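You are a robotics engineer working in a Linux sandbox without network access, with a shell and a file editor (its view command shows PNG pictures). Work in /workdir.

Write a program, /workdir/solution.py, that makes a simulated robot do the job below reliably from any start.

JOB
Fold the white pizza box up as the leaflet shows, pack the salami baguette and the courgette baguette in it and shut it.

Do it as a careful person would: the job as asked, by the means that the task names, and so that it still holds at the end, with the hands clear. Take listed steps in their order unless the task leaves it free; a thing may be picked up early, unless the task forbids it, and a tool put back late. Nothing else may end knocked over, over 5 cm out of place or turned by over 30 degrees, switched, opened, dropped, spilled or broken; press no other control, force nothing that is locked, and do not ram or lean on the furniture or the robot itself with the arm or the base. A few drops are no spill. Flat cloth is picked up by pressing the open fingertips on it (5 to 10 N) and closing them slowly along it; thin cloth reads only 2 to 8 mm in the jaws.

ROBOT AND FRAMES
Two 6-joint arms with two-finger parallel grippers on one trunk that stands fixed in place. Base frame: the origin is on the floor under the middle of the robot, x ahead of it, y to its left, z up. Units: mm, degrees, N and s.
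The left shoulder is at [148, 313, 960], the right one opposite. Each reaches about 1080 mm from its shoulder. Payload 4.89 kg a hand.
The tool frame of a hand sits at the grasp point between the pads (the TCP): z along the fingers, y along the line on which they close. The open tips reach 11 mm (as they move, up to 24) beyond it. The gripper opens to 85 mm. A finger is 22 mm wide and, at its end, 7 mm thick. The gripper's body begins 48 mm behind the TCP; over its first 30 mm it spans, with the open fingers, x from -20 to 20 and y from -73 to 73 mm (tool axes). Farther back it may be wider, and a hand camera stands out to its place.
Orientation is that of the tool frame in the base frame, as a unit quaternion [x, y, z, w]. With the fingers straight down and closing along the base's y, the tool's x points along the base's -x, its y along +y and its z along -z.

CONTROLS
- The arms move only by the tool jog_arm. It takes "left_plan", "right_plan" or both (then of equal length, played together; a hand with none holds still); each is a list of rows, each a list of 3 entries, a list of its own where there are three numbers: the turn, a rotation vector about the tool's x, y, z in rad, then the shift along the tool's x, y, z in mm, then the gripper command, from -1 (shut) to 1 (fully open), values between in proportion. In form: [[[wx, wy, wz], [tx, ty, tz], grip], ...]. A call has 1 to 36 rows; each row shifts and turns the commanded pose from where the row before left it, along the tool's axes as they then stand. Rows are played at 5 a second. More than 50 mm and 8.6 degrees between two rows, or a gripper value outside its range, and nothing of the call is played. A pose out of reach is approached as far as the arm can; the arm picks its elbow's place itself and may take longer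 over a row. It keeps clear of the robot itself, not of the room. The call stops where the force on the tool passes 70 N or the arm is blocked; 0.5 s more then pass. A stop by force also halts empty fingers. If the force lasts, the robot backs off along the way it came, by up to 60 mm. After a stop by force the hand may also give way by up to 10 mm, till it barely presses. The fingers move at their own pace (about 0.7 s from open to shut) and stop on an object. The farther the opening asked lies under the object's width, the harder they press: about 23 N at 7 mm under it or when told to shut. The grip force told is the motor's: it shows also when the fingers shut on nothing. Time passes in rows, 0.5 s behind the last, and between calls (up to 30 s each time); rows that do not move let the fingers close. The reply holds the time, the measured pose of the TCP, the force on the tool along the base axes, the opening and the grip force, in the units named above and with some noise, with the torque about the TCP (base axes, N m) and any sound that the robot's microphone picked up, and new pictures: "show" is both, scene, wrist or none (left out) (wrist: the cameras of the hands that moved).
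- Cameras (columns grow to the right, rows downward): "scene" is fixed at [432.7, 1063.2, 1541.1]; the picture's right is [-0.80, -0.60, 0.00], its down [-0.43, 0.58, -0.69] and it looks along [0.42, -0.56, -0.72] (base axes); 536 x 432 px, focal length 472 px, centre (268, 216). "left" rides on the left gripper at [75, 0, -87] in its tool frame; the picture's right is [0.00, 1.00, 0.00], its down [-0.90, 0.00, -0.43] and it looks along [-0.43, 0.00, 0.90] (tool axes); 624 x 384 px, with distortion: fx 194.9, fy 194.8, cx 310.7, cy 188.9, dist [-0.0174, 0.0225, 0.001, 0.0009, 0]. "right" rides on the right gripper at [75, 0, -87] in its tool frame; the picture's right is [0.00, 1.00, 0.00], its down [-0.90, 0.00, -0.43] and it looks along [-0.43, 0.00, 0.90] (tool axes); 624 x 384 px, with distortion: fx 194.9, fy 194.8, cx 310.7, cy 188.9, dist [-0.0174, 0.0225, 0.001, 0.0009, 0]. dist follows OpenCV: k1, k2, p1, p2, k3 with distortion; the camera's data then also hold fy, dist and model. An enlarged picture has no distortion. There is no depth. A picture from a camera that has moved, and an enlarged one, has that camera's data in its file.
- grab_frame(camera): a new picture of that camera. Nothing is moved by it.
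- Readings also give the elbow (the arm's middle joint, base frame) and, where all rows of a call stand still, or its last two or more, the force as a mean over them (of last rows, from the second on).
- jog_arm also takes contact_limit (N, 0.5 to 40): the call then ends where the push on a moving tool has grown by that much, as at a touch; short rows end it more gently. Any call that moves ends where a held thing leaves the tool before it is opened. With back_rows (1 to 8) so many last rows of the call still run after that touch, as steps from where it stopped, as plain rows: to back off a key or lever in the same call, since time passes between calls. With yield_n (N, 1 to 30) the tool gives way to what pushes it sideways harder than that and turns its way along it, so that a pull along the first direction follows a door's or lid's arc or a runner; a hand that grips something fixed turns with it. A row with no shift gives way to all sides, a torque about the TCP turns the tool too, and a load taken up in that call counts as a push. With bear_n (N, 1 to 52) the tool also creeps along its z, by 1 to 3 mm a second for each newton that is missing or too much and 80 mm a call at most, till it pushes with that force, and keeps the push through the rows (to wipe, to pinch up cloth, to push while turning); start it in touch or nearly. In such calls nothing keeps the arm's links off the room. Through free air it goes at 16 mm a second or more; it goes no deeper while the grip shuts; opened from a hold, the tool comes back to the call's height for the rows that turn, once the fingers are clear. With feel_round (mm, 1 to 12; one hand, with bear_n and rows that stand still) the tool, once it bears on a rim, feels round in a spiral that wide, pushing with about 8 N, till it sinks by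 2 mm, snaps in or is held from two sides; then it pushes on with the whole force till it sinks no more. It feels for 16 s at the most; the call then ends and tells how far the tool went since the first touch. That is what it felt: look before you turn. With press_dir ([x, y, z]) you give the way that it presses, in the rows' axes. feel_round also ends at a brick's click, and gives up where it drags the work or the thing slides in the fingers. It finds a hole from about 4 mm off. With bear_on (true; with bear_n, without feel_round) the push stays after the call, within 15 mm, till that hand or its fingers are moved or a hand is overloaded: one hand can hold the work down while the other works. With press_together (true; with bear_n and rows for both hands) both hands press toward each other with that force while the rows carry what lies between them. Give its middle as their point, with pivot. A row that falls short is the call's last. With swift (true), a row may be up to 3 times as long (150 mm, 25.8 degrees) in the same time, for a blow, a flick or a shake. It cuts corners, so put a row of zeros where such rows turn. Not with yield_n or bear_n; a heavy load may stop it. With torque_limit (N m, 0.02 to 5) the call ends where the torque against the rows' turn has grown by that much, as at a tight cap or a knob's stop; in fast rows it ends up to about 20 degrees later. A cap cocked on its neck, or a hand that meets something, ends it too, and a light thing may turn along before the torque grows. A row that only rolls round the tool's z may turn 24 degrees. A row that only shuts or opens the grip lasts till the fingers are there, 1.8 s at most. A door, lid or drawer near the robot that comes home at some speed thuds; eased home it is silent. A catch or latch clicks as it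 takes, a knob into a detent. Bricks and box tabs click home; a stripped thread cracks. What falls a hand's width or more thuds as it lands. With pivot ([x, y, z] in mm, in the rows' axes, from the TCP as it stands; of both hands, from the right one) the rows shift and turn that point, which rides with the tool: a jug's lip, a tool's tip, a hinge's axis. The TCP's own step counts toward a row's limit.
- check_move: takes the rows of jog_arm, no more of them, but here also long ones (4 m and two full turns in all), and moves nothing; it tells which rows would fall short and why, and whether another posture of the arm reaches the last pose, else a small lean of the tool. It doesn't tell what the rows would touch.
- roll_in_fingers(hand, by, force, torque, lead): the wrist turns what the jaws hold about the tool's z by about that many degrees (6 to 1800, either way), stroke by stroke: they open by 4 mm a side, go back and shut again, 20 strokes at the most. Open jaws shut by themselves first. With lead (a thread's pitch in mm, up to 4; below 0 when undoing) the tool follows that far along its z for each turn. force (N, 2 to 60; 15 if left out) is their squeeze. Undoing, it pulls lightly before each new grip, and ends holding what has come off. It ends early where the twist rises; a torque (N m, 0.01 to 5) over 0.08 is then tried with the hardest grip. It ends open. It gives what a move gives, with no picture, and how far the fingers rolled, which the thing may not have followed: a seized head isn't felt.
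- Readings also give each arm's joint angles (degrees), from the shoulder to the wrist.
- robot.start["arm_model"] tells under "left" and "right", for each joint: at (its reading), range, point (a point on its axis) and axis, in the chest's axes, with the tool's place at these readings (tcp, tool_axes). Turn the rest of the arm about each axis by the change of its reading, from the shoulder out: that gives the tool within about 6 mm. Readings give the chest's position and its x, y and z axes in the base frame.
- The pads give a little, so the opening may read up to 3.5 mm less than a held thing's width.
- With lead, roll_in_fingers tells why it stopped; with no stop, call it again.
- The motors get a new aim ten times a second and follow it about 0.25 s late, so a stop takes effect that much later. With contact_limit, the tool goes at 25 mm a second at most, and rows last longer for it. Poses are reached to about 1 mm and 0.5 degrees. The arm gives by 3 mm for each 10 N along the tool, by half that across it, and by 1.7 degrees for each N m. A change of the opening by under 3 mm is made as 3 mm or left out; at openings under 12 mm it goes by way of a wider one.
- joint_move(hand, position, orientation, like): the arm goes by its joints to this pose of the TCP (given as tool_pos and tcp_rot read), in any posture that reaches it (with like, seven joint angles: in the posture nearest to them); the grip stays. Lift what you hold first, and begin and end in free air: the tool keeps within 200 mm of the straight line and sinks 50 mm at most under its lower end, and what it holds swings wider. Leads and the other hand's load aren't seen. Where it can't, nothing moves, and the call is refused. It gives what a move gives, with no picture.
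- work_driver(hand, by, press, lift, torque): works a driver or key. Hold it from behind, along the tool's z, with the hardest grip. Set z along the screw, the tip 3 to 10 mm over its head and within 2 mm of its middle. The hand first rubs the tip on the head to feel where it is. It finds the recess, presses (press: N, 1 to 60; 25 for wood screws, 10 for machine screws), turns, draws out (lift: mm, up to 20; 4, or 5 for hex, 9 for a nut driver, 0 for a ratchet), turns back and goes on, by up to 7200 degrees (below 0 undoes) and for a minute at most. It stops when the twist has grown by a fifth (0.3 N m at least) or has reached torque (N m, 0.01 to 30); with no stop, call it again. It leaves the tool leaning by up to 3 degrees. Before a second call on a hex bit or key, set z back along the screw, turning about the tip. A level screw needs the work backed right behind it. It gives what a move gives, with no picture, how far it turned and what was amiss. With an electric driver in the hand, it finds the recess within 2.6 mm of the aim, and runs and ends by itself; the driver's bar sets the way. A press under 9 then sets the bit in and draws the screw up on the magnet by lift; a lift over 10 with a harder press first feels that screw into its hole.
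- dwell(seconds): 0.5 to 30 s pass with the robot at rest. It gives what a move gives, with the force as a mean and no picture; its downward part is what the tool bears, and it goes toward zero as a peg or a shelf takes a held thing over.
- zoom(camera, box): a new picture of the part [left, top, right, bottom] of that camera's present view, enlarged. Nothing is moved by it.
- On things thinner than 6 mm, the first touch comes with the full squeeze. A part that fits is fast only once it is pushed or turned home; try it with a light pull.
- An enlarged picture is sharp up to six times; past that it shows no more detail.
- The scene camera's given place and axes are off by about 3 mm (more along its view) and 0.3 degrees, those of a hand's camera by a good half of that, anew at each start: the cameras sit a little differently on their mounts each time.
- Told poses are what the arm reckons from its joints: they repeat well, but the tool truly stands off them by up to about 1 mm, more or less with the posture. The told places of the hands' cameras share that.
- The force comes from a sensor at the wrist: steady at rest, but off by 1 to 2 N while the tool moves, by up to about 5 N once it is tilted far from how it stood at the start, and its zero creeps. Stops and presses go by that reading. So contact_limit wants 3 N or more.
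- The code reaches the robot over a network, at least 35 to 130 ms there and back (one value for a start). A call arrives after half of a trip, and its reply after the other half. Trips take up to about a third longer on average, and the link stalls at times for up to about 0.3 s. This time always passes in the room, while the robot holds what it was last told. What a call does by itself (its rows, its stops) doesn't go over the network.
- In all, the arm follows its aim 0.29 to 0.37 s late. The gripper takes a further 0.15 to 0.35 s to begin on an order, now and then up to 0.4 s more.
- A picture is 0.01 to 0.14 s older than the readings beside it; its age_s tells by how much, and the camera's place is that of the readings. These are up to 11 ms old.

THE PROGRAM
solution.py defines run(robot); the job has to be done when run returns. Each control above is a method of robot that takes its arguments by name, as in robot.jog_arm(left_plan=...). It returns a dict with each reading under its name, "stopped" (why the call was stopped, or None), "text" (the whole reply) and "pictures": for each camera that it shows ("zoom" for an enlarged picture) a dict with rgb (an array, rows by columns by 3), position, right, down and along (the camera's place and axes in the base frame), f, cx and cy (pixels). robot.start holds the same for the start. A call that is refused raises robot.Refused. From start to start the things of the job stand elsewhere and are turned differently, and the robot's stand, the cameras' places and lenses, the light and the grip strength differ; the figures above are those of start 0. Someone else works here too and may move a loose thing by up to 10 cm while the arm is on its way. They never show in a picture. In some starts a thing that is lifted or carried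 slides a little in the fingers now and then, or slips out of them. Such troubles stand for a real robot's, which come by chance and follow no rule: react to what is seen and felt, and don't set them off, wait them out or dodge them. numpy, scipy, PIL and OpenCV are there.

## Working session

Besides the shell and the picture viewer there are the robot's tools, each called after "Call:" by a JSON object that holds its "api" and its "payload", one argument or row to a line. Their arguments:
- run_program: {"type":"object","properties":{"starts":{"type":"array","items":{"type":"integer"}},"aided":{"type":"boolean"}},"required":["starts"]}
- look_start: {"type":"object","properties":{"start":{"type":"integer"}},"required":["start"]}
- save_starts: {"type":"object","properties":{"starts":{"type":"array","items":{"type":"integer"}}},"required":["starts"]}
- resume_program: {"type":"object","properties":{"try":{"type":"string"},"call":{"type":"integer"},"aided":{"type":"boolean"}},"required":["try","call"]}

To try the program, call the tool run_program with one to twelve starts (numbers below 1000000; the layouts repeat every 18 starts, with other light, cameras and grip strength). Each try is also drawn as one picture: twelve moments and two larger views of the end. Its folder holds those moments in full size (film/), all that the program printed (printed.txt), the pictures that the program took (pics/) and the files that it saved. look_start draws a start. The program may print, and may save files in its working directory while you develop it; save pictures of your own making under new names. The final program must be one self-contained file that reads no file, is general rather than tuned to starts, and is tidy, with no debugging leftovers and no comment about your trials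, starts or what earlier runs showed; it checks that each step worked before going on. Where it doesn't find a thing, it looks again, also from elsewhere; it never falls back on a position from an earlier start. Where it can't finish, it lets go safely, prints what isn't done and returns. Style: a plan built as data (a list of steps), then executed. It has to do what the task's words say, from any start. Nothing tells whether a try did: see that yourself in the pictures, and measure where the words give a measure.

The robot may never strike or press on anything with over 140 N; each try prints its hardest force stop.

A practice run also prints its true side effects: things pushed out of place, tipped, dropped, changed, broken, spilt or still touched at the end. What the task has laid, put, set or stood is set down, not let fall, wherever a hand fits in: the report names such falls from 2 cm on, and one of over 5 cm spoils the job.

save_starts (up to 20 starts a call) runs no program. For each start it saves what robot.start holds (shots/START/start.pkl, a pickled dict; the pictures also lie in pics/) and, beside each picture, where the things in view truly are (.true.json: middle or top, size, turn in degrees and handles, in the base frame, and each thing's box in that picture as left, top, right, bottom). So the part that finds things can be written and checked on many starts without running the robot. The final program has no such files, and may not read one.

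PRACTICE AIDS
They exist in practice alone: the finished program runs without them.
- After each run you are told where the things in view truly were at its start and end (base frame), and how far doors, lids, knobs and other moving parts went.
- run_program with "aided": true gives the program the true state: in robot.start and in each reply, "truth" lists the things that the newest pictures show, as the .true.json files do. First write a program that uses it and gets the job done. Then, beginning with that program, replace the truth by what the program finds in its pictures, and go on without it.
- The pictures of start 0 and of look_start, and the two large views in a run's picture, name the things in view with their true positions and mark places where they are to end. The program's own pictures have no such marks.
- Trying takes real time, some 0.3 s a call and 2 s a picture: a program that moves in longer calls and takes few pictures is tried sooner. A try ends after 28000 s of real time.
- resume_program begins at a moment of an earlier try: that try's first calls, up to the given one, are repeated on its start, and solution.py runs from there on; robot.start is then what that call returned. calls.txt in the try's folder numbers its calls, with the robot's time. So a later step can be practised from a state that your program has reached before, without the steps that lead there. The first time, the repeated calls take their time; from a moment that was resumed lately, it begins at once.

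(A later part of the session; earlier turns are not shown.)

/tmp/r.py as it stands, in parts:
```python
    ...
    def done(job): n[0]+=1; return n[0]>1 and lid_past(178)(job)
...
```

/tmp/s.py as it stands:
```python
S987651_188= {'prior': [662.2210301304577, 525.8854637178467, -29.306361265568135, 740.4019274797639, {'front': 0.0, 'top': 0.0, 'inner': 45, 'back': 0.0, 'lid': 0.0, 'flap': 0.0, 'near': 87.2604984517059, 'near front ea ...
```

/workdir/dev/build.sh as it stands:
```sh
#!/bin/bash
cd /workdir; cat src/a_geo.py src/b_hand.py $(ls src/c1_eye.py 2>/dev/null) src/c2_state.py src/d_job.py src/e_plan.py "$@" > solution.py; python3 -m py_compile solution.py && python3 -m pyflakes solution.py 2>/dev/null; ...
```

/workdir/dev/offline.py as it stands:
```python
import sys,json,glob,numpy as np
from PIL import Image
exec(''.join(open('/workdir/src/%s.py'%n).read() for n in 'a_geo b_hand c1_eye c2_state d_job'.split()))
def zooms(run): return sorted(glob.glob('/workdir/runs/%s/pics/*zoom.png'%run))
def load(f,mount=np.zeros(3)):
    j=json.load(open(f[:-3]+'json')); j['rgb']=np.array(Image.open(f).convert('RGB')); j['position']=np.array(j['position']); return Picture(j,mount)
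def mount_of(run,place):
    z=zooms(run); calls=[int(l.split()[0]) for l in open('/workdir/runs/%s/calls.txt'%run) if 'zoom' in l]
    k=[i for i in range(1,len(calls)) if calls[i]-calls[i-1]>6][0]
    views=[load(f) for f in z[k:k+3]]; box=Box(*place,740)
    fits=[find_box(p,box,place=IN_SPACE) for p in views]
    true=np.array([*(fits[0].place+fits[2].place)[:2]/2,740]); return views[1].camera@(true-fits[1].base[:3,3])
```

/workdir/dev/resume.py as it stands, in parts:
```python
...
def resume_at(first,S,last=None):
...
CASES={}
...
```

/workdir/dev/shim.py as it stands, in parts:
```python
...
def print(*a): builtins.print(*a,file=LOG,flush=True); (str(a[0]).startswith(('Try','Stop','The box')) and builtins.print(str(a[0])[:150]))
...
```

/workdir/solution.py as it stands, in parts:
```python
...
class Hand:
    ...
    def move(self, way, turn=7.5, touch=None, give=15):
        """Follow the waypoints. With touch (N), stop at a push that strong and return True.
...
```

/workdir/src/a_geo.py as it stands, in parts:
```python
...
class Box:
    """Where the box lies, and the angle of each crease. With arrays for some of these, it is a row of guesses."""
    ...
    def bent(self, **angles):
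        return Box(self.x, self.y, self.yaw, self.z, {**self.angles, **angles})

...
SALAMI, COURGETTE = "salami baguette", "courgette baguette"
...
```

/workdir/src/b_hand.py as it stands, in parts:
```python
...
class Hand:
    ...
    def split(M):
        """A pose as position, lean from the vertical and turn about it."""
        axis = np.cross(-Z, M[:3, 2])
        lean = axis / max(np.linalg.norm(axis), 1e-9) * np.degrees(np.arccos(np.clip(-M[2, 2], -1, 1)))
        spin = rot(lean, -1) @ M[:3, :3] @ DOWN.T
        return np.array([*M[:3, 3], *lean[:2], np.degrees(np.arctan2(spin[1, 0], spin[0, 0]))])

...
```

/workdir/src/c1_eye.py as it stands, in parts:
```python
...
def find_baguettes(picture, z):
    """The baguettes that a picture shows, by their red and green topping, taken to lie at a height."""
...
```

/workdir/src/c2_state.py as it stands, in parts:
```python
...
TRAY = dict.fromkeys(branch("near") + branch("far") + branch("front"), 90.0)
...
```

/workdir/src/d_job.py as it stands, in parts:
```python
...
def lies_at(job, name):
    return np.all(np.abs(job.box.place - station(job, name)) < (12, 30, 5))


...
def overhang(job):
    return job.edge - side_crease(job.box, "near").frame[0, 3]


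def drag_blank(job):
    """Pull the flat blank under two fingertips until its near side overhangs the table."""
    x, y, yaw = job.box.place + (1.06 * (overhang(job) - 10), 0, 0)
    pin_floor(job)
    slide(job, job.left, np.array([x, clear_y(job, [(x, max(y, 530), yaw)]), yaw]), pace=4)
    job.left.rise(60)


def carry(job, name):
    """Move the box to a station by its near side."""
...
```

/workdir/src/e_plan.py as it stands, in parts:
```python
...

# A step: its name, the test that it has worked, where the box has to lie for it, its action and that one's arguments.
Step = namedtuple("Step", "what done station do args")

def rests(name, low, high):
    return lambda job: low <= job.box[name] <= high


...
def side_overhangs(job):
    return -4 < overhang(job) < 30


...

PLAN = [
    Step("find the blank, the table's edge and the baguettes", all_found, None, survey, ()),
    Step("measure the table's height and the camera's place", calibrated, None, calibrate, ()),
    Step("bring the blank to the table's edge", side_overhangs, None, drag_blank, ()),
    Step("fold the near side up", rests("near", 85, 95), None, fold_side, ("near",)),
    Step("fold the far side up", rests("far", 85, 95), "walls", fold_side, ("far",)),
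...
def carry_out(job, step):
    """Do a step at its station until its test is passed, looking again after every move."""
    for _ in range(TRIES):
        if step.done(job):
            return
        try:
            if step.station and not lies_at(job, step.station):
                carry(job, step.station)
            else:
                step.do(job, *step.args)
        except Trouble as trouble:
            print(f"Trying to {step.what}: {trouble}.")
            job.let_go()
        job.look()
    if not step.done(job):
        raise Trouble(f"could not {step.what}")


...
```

Call:
{"api": "resume_program", "payload": {
  "try": "101_start36000",
  "call": 47
}}

```text
start 36000: the program ran to its end; ended at 97 s after 124 calls; force stops 0; side effects: none; picture: runs/102_start36000/film.png
truly, at the start (base frame, mm): white pizza box middle [843.0, 476.0, 741.0], turned 8.0 degrees; salami baguette middle [715.0, 178.0, 763.0], turned -161.0 degrees; white pizza box inside top [843.0, 478.0, 743.0], turned 8.0 degrees; courgette baguette middle [738.0, 88.0, 763.0], turned -169.0 degrees; serving board middle [727.0, 134.0, 746.0], turned -166.0 degrees; red plug middle [756.0, -58.0, 747.0], turned -81.0 degrees; white pizza box left side middle [729.0, 459.0, 741.0], turned to 0.0 degrees (shut 90.0, open 0.0); white pizza box left back ear middle [711.0, 578.0, 741.0], turned to 0.0 degrees (shut 90.0, open 0.0); white pizza box left front ear middle [747.0, 338.0, 741.0], turned to -0.0 degrees (shut 90.0, open 0.0); white pizza box left lid wing middle [703.0, 697.0, 741.0], turned to 0.0 degrees (shut 90.0, open 0.0); yellow plug middle [758.0, -198.0, 747.0], turned -81.0 degrees
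truly, at the end (base frame, mm): white pizza box middle [684.0, 519.0, 742.0], turned 7.0 degrees; salami baguette middle [715.0, 178.0, 763.0], turned -161.0 degrees; white pizza box inside top [684.0, 521.0, 743.0], turned 7.0 degrees; courgette baguette middle [738.0, 88.0, 763.0], turned -169.0 degrees; white pizza box back wall middle [669.0, 639.0, 742.0], turned to 0.0 degrees (shut 90.0, open 0.0); white pizza box right back ear middle [783.0, 653.0, 742.0], turned to 0.0 degrees (shut 90.0, open 0.0); white pizza box right side middle [799.0, 533.0, 742.0], turned to 0.0 degrees (shut 90.0, open 0.0); white pizza box lid middle [654.0, 753.0, 741.0], turned to -0.0 degrees (shut 90.0, open 0.0); white pizza box left back ear middle [554.0, 623.0, 742.0], turned to 0.0 degrees (shut 90.0, open 0.0); white pizza box right lid wing middle [758.0, 770.0, 742.0], turned to 0.0 degrees (shut 90.0, open 0.0); white pizza box left side middle [569.0, 504.0, 742.0], turned to 0.0 degrees (shut 90.0, open 0.0); red plug middle [756.0, -58.0, 747.0], turned -81.0 degrees; yellow plug middle [758.0, -198.0, 747.0], turned -81.0 degrees; white pizza box front wall middle [699.0, 399.0, 742.0], turned to 0.0 degrees (shut 90.0, open 0.0); white pizza box left lid wing middle [549.0, 743.0, 742.0], turned to 0.0 degrees (shut 90.0, open 0.0); white pizza box right front ear middle [814.0, 412.0, 742.0], turned to 0.0 degrees (shut 90.0, open 0.0)
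truly, parts that move: white pizza box left side turns from 90 (shut) to 0 (open) degrees: 0 at the start, 0 to 0 on the way, 0 at the end; white pizza box left back ear turns from 90 (shut) to 0 (open) degrees: 0 at the start, 0 to 0 on the way, 0 at the end; white pizza box left front ear turns from 90 (shut) to 0 (open) degrees: -0 at the start, -0 to -0 on the way, 0 at the end; white pizza box left lid wing turns from 90 (shut) to 0 (open) degrees: 0 at the start, 0 to 0 on the way, 0 at the end; white pizza box back wall turns from 90 (shut) to 0 (open) degrees: -0 at the start, -0 to -0 on the way, 0 at the end; white pizza box lid turns from 90 (shut) to 0 (open) degrees: 0 at the start, 0 to 0 on the way, -0 at the end; white pizza box right back ear turns from 90 (shut) to 0 (open) degrees: 0 at the start, 0 to 0 on the way, 0 at the end; white pizza box right side turns from 90 (shut) to 0 (open) degrees: 0 at the start, 0 to 0 on the way, 0 at the end
left hand would fall short: row 14 (row 14: the arm would meet the robot's body; short by 37.0 mm and 0.0 degrees; another posture of the arm reaches the last pose)
-30 500 . . . .
-30 520 . . . .
-30 545 . . . .
-30 570 . . . .
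-30 600 . . . .
-15 500 . . . .
-15 520 . . . .
-15 545 . . . .
-15 570 . . . .
-15 600 . . . .
0 500 . 14:26.0B 14:35.0B 14:35.0B
0 520 . . 14:23.0B 14:29.0B
0 545 . . . .
0 570 . . . .
0 600 . . . .
7 500 . 13:3.0B 13:7.0B 13:18.0B
7 520 . 13:3.0B 13:6.0B 13:6.0B
7 545 . . 13:3.0B 13:4.0B
7 570 . . . 14:32.0B
7 600 . . . .
15 500 . . 13:5.0B 13:11.0B
15 520 . . 13:6.0B 13:11.0B
15 545 . . 13:7.0B 13:11.0B
15 570 . . 13:7.0B 13:10.0B
15 600 . . . 13:6.0B
25 500 . . . .
25 520 . . . .
25 545 . . . .
25 570 . . . 13:3.0B
25 600 . . . 13:5.0B
```

```bash
cd /workdir; python3 - <<'E'
p='src/d_job.py'; s=open(p).read()
s=s.replace("max(y, 530)","max(y, 590)")
s=s.replace('''    """Pull the flat blank under two fingertips until its near side overhangs the table."""''','''    """Pull the flat blank under two fingertips until its near side overhangs the table, to the left of the trunk."""''')
open(p,'w').write(s)
p='src/e_plan.py'; s=open(p).read()
s=s.replace('''# A step: its name, the test that it has worked, where the box has to lie for it, its action and that one's arguments.
Step = namedtuple("Step", "what done station do args")''','''# A step: its name, the test that it has worked, the step that puts the box in place for it, its action and arguments.
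Step = namedtuple("Step", "what done needs do args")


def at(place):
    return Step("move the box", lambda job: lies_at(job, place), None, carry, (place,))''')
s=s.replace("return -4 < overhang(job) < 30","return -4 < overhang(job) < 18 and job.box.y > 555")
s=s.replace('''PLAN = [
''','''AT_EDGE = Step("bring the blank to the table's edge", side_overhangs, None, drag_blank, ())
PLAN = [
''')
s=s.replace('''    Step("bring the blank to the table's edge", side_overhangs, None, drag_blank, ()),
''','')
s=s.replace('rests("near", 85, 95), None','rests("near", 85, 95), AT_EDGE')
import re
s=re.sub(r', "(walls|lid|wing|filling)", ',r', at("\1"), ',s)
s=s.replace('''        try:
            if step.station and not lies_at(job, step.station):
                carry(job, step.station)
            else:
                step.do(job, *step.args)
        except Trouble as trouble:
            print(f"Trying to {step.what}: {trouble}.")''','''        due = step.needs if step.needs and not step.needs.done(job) else step
        try:
            due.do(job, *due.args)
        except Trouble as trouble:
            print(f"Trying to {due.what}: {trouble}.")''')
s=s.replace("Do a step at its station until its test is passed, looking again after every move.","Put the box in place and do a step until its test is passed, looking again after every move.")
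open(p,'w').write(s)
E
cat src/e_plan.py; dev/build.sh; awk 'length>120' solution.py
```

```text
# ---------------------------------------------------------------- the plan

# A step: its name, the test that it has worked, the step that puts the box in place for it, its action and arguments.
Step = namedtuple("Step", "what done needs do args")


def at(place):
    return Step("move the box", lambda job: lies_at(job, place), None, carry, (place,))


def rests(name, low, high):
    return lambda job: low <= job.box[name] <= high


def all_found(job):
    return bool(job.served)


def calibrated(job):
    return job.mount.any()


def side_overhangs(job):
    return -4 < overhang(job) < 18 and job.box.y > 555


def rolled_over(job):
    return job.box["front"] > 22 and job.box["top"] + job.box["inner"] > 85


def packed(name):
    return lambda job: name in job.packed


def lid_past(angle):
    return lambda job: job.covered and job.box["back"] + job.box["lid"] > angle


AT_EDGE = Step("bring the blank to the table's edge", side_overhangs, None, drag_blank, ())
PLAN = [
    Step("find the blank, the table's edge and the baguettes", all_found, None, survey, ()),
    Step("measure the table's height and the camera's place", calibrated, None, calibrate, ()),
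    Step("fold the near side up", rests("near", 85, 95), AT_EDGE, fold_side, ("near",)),
    Step("fold the far side up", rests("far", 85, 95), at("walls"), fold_side, ("far",)),
    *[Step(f"fold the {ear} in", rests(ear, 88 if "front" in ear else 83, 102), at("walls"), fold_ear, (ear,))
      for ear in ("far front ear", "far back ear", "near back ear", "near front ear")],
    Step("crease the inner wall", rests("inner", 35, 100), at("walls"), crease_inner_wall, ()),
    Step("fold the front wall up and roll it over", rolled_over, at("walls"), roll_front_wall, ()),
    Step("lock the front wall's tabs in their slots", rests("front", LOCKED, 100), at("lid"), reroll_front_wall, ()),
    Step("raise the back wall and the lid", rests("back", 15, 60), at("lid"), raise_lid, ()),
    Step("fold the near wing", rests("near wing", 55, 110), at("lid"), fold_lid_panel, ("near wing",)),
    Step("fold the far wing", rests("far wing", 55, 110), at("lid"), fold_lid_panel, ("far wing",)),
    Step("fold the flap", rests("flap", 58, 80), at("lid"), fold_lid_panel, ("flap",)),
    Step("press the far wing square", rests("far wing", 91, 110), at("lid"), press_wing, ("far wing",)),
    Step("press the near wing square", rests("near wing", 91, 110), at("wing"), press_wing, ("near wing",)),
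    Step("pack the salami baguette", packed(SALAMI), at("filling"), pack, (SALAMI,)),
    Step("pack the courgette baguette", packed(COURGETTE), at("filling"), pack, (COURGETTE,)),
    Step("shut the lid and tuck its flap in", lid_past(170), at("filling"), shut_lid, ()),
    Step("press the lid home", lid_past(178), None, press_lid, ()),
]
TRIES = 6


def carry_out(job, step):
    """Put the box in place and do a step until its test is passed, looking again after every move."""
    for _ in range(TRIES):
        if step.done(job):
            return
        due = step.needs if step.needs and not step.needs.done(job) else step
        try:
            due.do(job, *due.args)
        except Trouble as trouble:
            print(f"Trying to {due.what}: {trouble}.")
            job.let_go()
        job.look()
    if not step.done(job):
        raise Trouble(f"could not {step.what}")


def run(robot):
    job, pending = Job(robot), list(PLAN)
    try:
        while pending:
            carry_out(job, pending[0])
            pending.pop(0)
        print("The box is folded, packed and shut.")
    except (Trouble, robot.Refused) as trouble:
        print(f"Stopped: {trouble}. Not done: {'; '.join(step.what for step in pending)}.")
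    job.let_go()
```

```bash
cd /workdir; grep -h "held" runs/097_start987651/log.txt; sed -n '405,412p;438,446p' runs/088_start987651/calls.txt | tr '\n' ';'; cat > /tmp/chk.py <<'E'
exec(open('/workdir/dev/offline.py').read())
import pickle
for d in sorted(glob.glob('/workdir/runs/097*')+glob.glob('/workdir/runs/101*')):
    L=[pickle.load(open(f,'rb')) for f in sorted(glob.glob(d+'/look_*.pkl'))]
    s=L[-1]['served']; out=[]
    for n,f0 in zip((SALAMI,COURGETTE),s):
        m=max(np.hypot(k['food'][n][0]-f0[0],k['food'][n][1]-f0[1]) for k in L if n in k['food'] and k['food'][n][1]<330)
        out.append(round(m))
    print(d.split('/')[-1],out)
E
python3 /tmp/chk.py
```

```text
   held {'sal': [812.3, 174.7, 96.0, 804.8]} [810.9 175.2 829.8]
   held {'sal': [748.6, 466.9, 104.0, 805.3]} [747.3 466.3 830.3]
   held {'cou': [720.0, 174.0, 88.0, 804.9]} [718.8 173.6 829.8]
   held {'cou': [669.7, 447.3, 104.0, 804.3]} [668.3 446.6 829.1]
405 951.3 s jog_arm;406 955.6 s jog_arm;407 956.7 s dwell;408 956.7 s zoom;409 962.0 s jog_arm;410 963.1 s dwell;411 963.1 s zoom;412 967.2 s jog_arm;438 1022.9 s dwell;439 1023.0 s zoom;440 1027.0 s jog_arm;441 1028.2 s jog_arm;442 1029.3 s dwell;443 1029.3 s zoom;444 1034.5 s jog_arm;445 1036.4 s jog_arm;446 1037.5 s dwell;097_start21601 [4, 3]
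097_start21604 [5, 4]
097_start21607 [6, 5]
097_start21610 [2, 2]
097_start21614 [3, 3]
097_start418207 [4, 3]
097_start7205 [3, 2]
097_start987651 [4, 5]
101_start21614 [3, 3]
101_start36000 [3, 2]
101_start36002 [3, 2]
101_start36003 [5, 4]
101_start36006 [2, 2]
101_start36008 [4, 3]
101_start36009 [6, 4]
101_start36011 [8, 8]
101_start36012 [5, 4]
101_start36015 [3, 3]
```

```bash
cd /workdir; sed -n '412,426p' runs/088_start987651/calls.txt | tr '\n' ';'; cat > /tmp/chk.py <<'E'
exec(open('/workdir/dev/offline.py').read())
m=np.array([-2.97,0.44,-2.46])
for n in (444,448,452,463):
    p=load('/workdir/runs/088_start987651/pics/%03d_zoom.png'%n,m)
    print(n,{k:np.round(v,1).tolist() for k,v in find_baguettes(p,752).items()})
E
python3 /tmp/chk.py
```

```text
412 967.2 s jog_arm;413 969.4 s jog_arm;414 970.4 s dwell;415 970.5 s zoom;416 975.7 s jog_arm;417 977.8 s jog_arm;418 978.9 s dwell;419 982.5 s jog_arm;420 986.0 s jog_arm;421 987.0 s dwell;422 987.1 s zoom;423 992.4 s jog_arm;424 993.4 s dwell;425 993.5 s zoom;426 997.5 s jog_arm;444 {'salami baguette': [808.3, 174.4, 94.0, 752.0], 'courgette baguette': [717.1, 174.4, 88.0, 752.0]}
448 {'salami baguette': [782.6, 187.9, 96.0, 752.0], 'courgette baguette': [719.0, 160.3, 88.0, 752.0]}
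452 {'salami baguette': [783.4, 187.3, 94.0, 752.0], 'courgette baguette': [719.3, 159.8, 88.0, 752.0]}
463 {'salami baguette': [780.5, 185.8, 94.0, 752.0], 'courgette baguette': [716.8, 173.4, 88.0, 752.0]}
```

```bash
cd /workdir; cat > /tmp/t.py <<'E'
S=dict(prior=(710,455,14,740,Box(0,0,0,0).bent(**TRAY,flap=67,**{'near wing':97,'far wing':97}).angles),mount=[-2.97,0.44,-2.46],loose=["back", "flap", "near wing", "far wing"],edge=598,hold=None,clicked=None,packed={},served=[(809,173,95,752),(717,172,87,752)],food={SALAMI:(809,173,95,752),COURGETTE:(717,172,87,752)})
CASES[970]=lambda: resume_at('pack the salami',S)
_wi=way_in
def way_in(food,beside,width):
    r=_wi(food,beside,width); print('way_in',np.round(food,1),[np.round(b,1) for b in beside],r); return r
E
dev/build.sh dev/shim.py dev/resume.py /tmp/t.py
```

```text
(no output)
```

Call:
{"api": "resume_program", "payload": {
  "try": "088_start987651",
  "call": 415
}}

```text
start 987651: the program ran to its end; ended at 1169 s after 96 calls; force stops 0; side effects: none; picture: runs/103_start987651/film.png
truly, at the start (base frame, mm): white pizza box middle [799.0, 465.0, 741.0], turned -9.0 degrees; salami baguette middle [809.0, 173.0, 763.0], turned 95.0 degrees; white pizza box inside top [799.0, 466.0, 743.0], turned -9.0 degrees; courgette baguette middle [717.0, 172.0, 763.0], turned 87.0 degrees; white pizza box left side middle [685.0, 483.0, 741.0], turned to 0.0 degrees (shut 90.0, open 0.0); white pizza box left front ear middle [666.0, 362.0, 741.0], turned to -0.0 degrees (shut 90.0, open 0.0); white pizza box left back ear middle [704.0, 602.0, 741.0], turned to 0.0 degrees (shut 90.0, open 0.0)
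truly, at the end (base frame, mm): white pizza box middle [709.0, 455.0, 741.0], turned 16.0 degrees; white pizza box inside top [709.0, 457.0, 743.0], turned 16.0 degrees; courgette baguette middle [672.0, 442.0, 754.0], turned 106.0 degrees; white pizza box lid middle [708.0, 462.0, 786.0], turned to 94.5 degrees (shut 90.0, open 0.0); white pizza box wall top middle [735.0, 365.0, 789.0], turned to 92.5 degrees (shut 90.0, open 0.0); white pizza box right lid wing middle [790.0, 482.0, 767.0], turned to 95.6 degrees (shut 90.0, open 0.0); white pizza box right side middle [798.0, 480.0, 766.0], turned to 89.6 degrees (shut 90.0, open 0.0); white pizza box right front ear middle [795.0, 382.0, 766.0], turned to 89.6 degrees (shut 90.0, open 0.0); white pizza box right back ear middle [747.0, 562.0, 766.0], turned to 89.4 degrees (shut 90.0, open 0.0); white pizza box inner wall middle [733.0, 368.0, 766.0], turned to 86.7 degrees (shut 90.0, open 0.0); white pizza box lid flap middle [732.0, 373.0, 763.0], turned to 85.2 degrees (shut 90.0, open 0.0); white pizza box front wall middle [735.0, 362.0, 766.0], turned to 89.4 degrees (shut 90.0, open 0.0); white pizza box back wall middle [683.0, 549.0, 766.0], turned to 87.5 degrees (shut 90.0, open 0.0); white pizza box left lid wing middle [626.0, 436.0, 767.0], turned to 96.2 degrees (shut 90.0, open 0.0); white pizza box left side middle [621.0, 430.0, 766.0], turned to 89.9 degrees (shut 90.0, open 0.0); white pizza box left front ear middle [674.0, 348.0, 766.0], turned to 89.6 degrees (shut 90.0, open 0.0)
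truly, parts that move: white pizza box left side turns from 90 (shut) to 0 (open) degrees: 0 at the start, 0 to 147.8 on the way, 89.9 at the end; white pizza box left front ear turns from 90 (shut) to 0 (open) degrees: -0 at the start, -27.8 to 151.9 on the way, 89.6 at the end; white pizza box left back ear turns from 90 (shut) to 0 (open) degrees: 0 at the start, -27.8 to 151.6 on the way, 90.1 at the end; white pizza box back wall turns from 90 (shut) to 0 (open) degrees: -0 at the start, -1.1 to 90.5 on the way, 87.5 at the end; white pizza box lid turns from 90 (shut) to 0 (open) degrees: 0 at the start, -2.9 to 94.5 on the way, 94.5 at the end; white pizza box right back ear turns from 90 (shut) to 0 (open) degrees: 0 at the start, -27.8 to 152.1 on the way, 89.4 at the end; white pizza box left lid wing turns from 90 (shut) to 0 (open) degrees: 0 at the start, 0 to 162.6 on the way, 96.2 at the end; white pizza box right side turns from 90 (shut) to 0 (open) degrees: 0 at the start, 0 to 147.8 on the way, 89.6 at the end
The box is folded, packed and shut.
```

```bash
cd /workdir; grep -v "\] shut" runs/103*/log.txt | cut -c1-170
```

```text
[4] t=976 (708.7 454.7 14.1) L0.67  flap=68 nw=97 fw=97 top=90
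way_in [782.4 189.1  96.  752. ] [array([716.9, 173.5,  88. , 752. ])] -40
   [14] STOP stopped in row 18 (left hand): the force on the tool changed by as muc
   [22] squeeze 49.3 -> 50.1 1.80
   held {'sal': [784.5, 186.2, 96.0, 804.0]} [782.3 188.9 828.9]
   held {'sal': [749.5, 462.4, 102.0, 804.3]} [747.3 464.4 829.2]
[37] t=1040 (709.9 455.1 14.3) L0.65  flap=66 nw=96 fw=96 top=90 s
way_in [713.6 176.2  90.  752. ] [array([748.3, 441.2, 104. , 752. ])] 0
   [46] STOP stopped in row 36 (left hand): the force on the tool changed by as muc
   [54] squeeze 49.3 -> 50.1 0.57
   [61] squeeze 48.9 -> 49.7 2.37
   held {'cou': [714.9, 175.3, 90.0, 804.5]} [713.8 176.5 829.6]
   held {'cou': [672.8, 445.3, 104.0, 804.0]} [671.3 445.9 829.1]
[76] t=1106 (710.0 455.0 14.2) L0.69  flap=63 nw=96 fw=96 top=90 s c
   [80] bear [-2.6, -1.0, 17.7] [0.1 0.5 0.4] 
[96] t=1169 (709.4 454.0 15.9) L0.75  back=87 lid=95 flap=55 top=90 s c
The box is folded, packed and shut.
```

```bash
cd /workdir; dev/build.sh; awk 'length>120' solution.py; wc -l solution.py; grep -n "open(\|pickle\|truth" solution.py; cp solution.py /tmp/solution_104.py; rm -rf /tmp/src_104; cp -r src /tmp/src_104; python3 -c "
import random; random.seed(5)
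s=[18*random.randrange(3000,55000)+k for k in range(18)]; print(s)"
```

```text
1448 solution.py
[788796, 355321, 929036, 476931, 868486, 926807, 823164, 679255, 88208, 603279, 969364, 347789, 819570, 115177, 239036, 187557, 492586, 607337]
```

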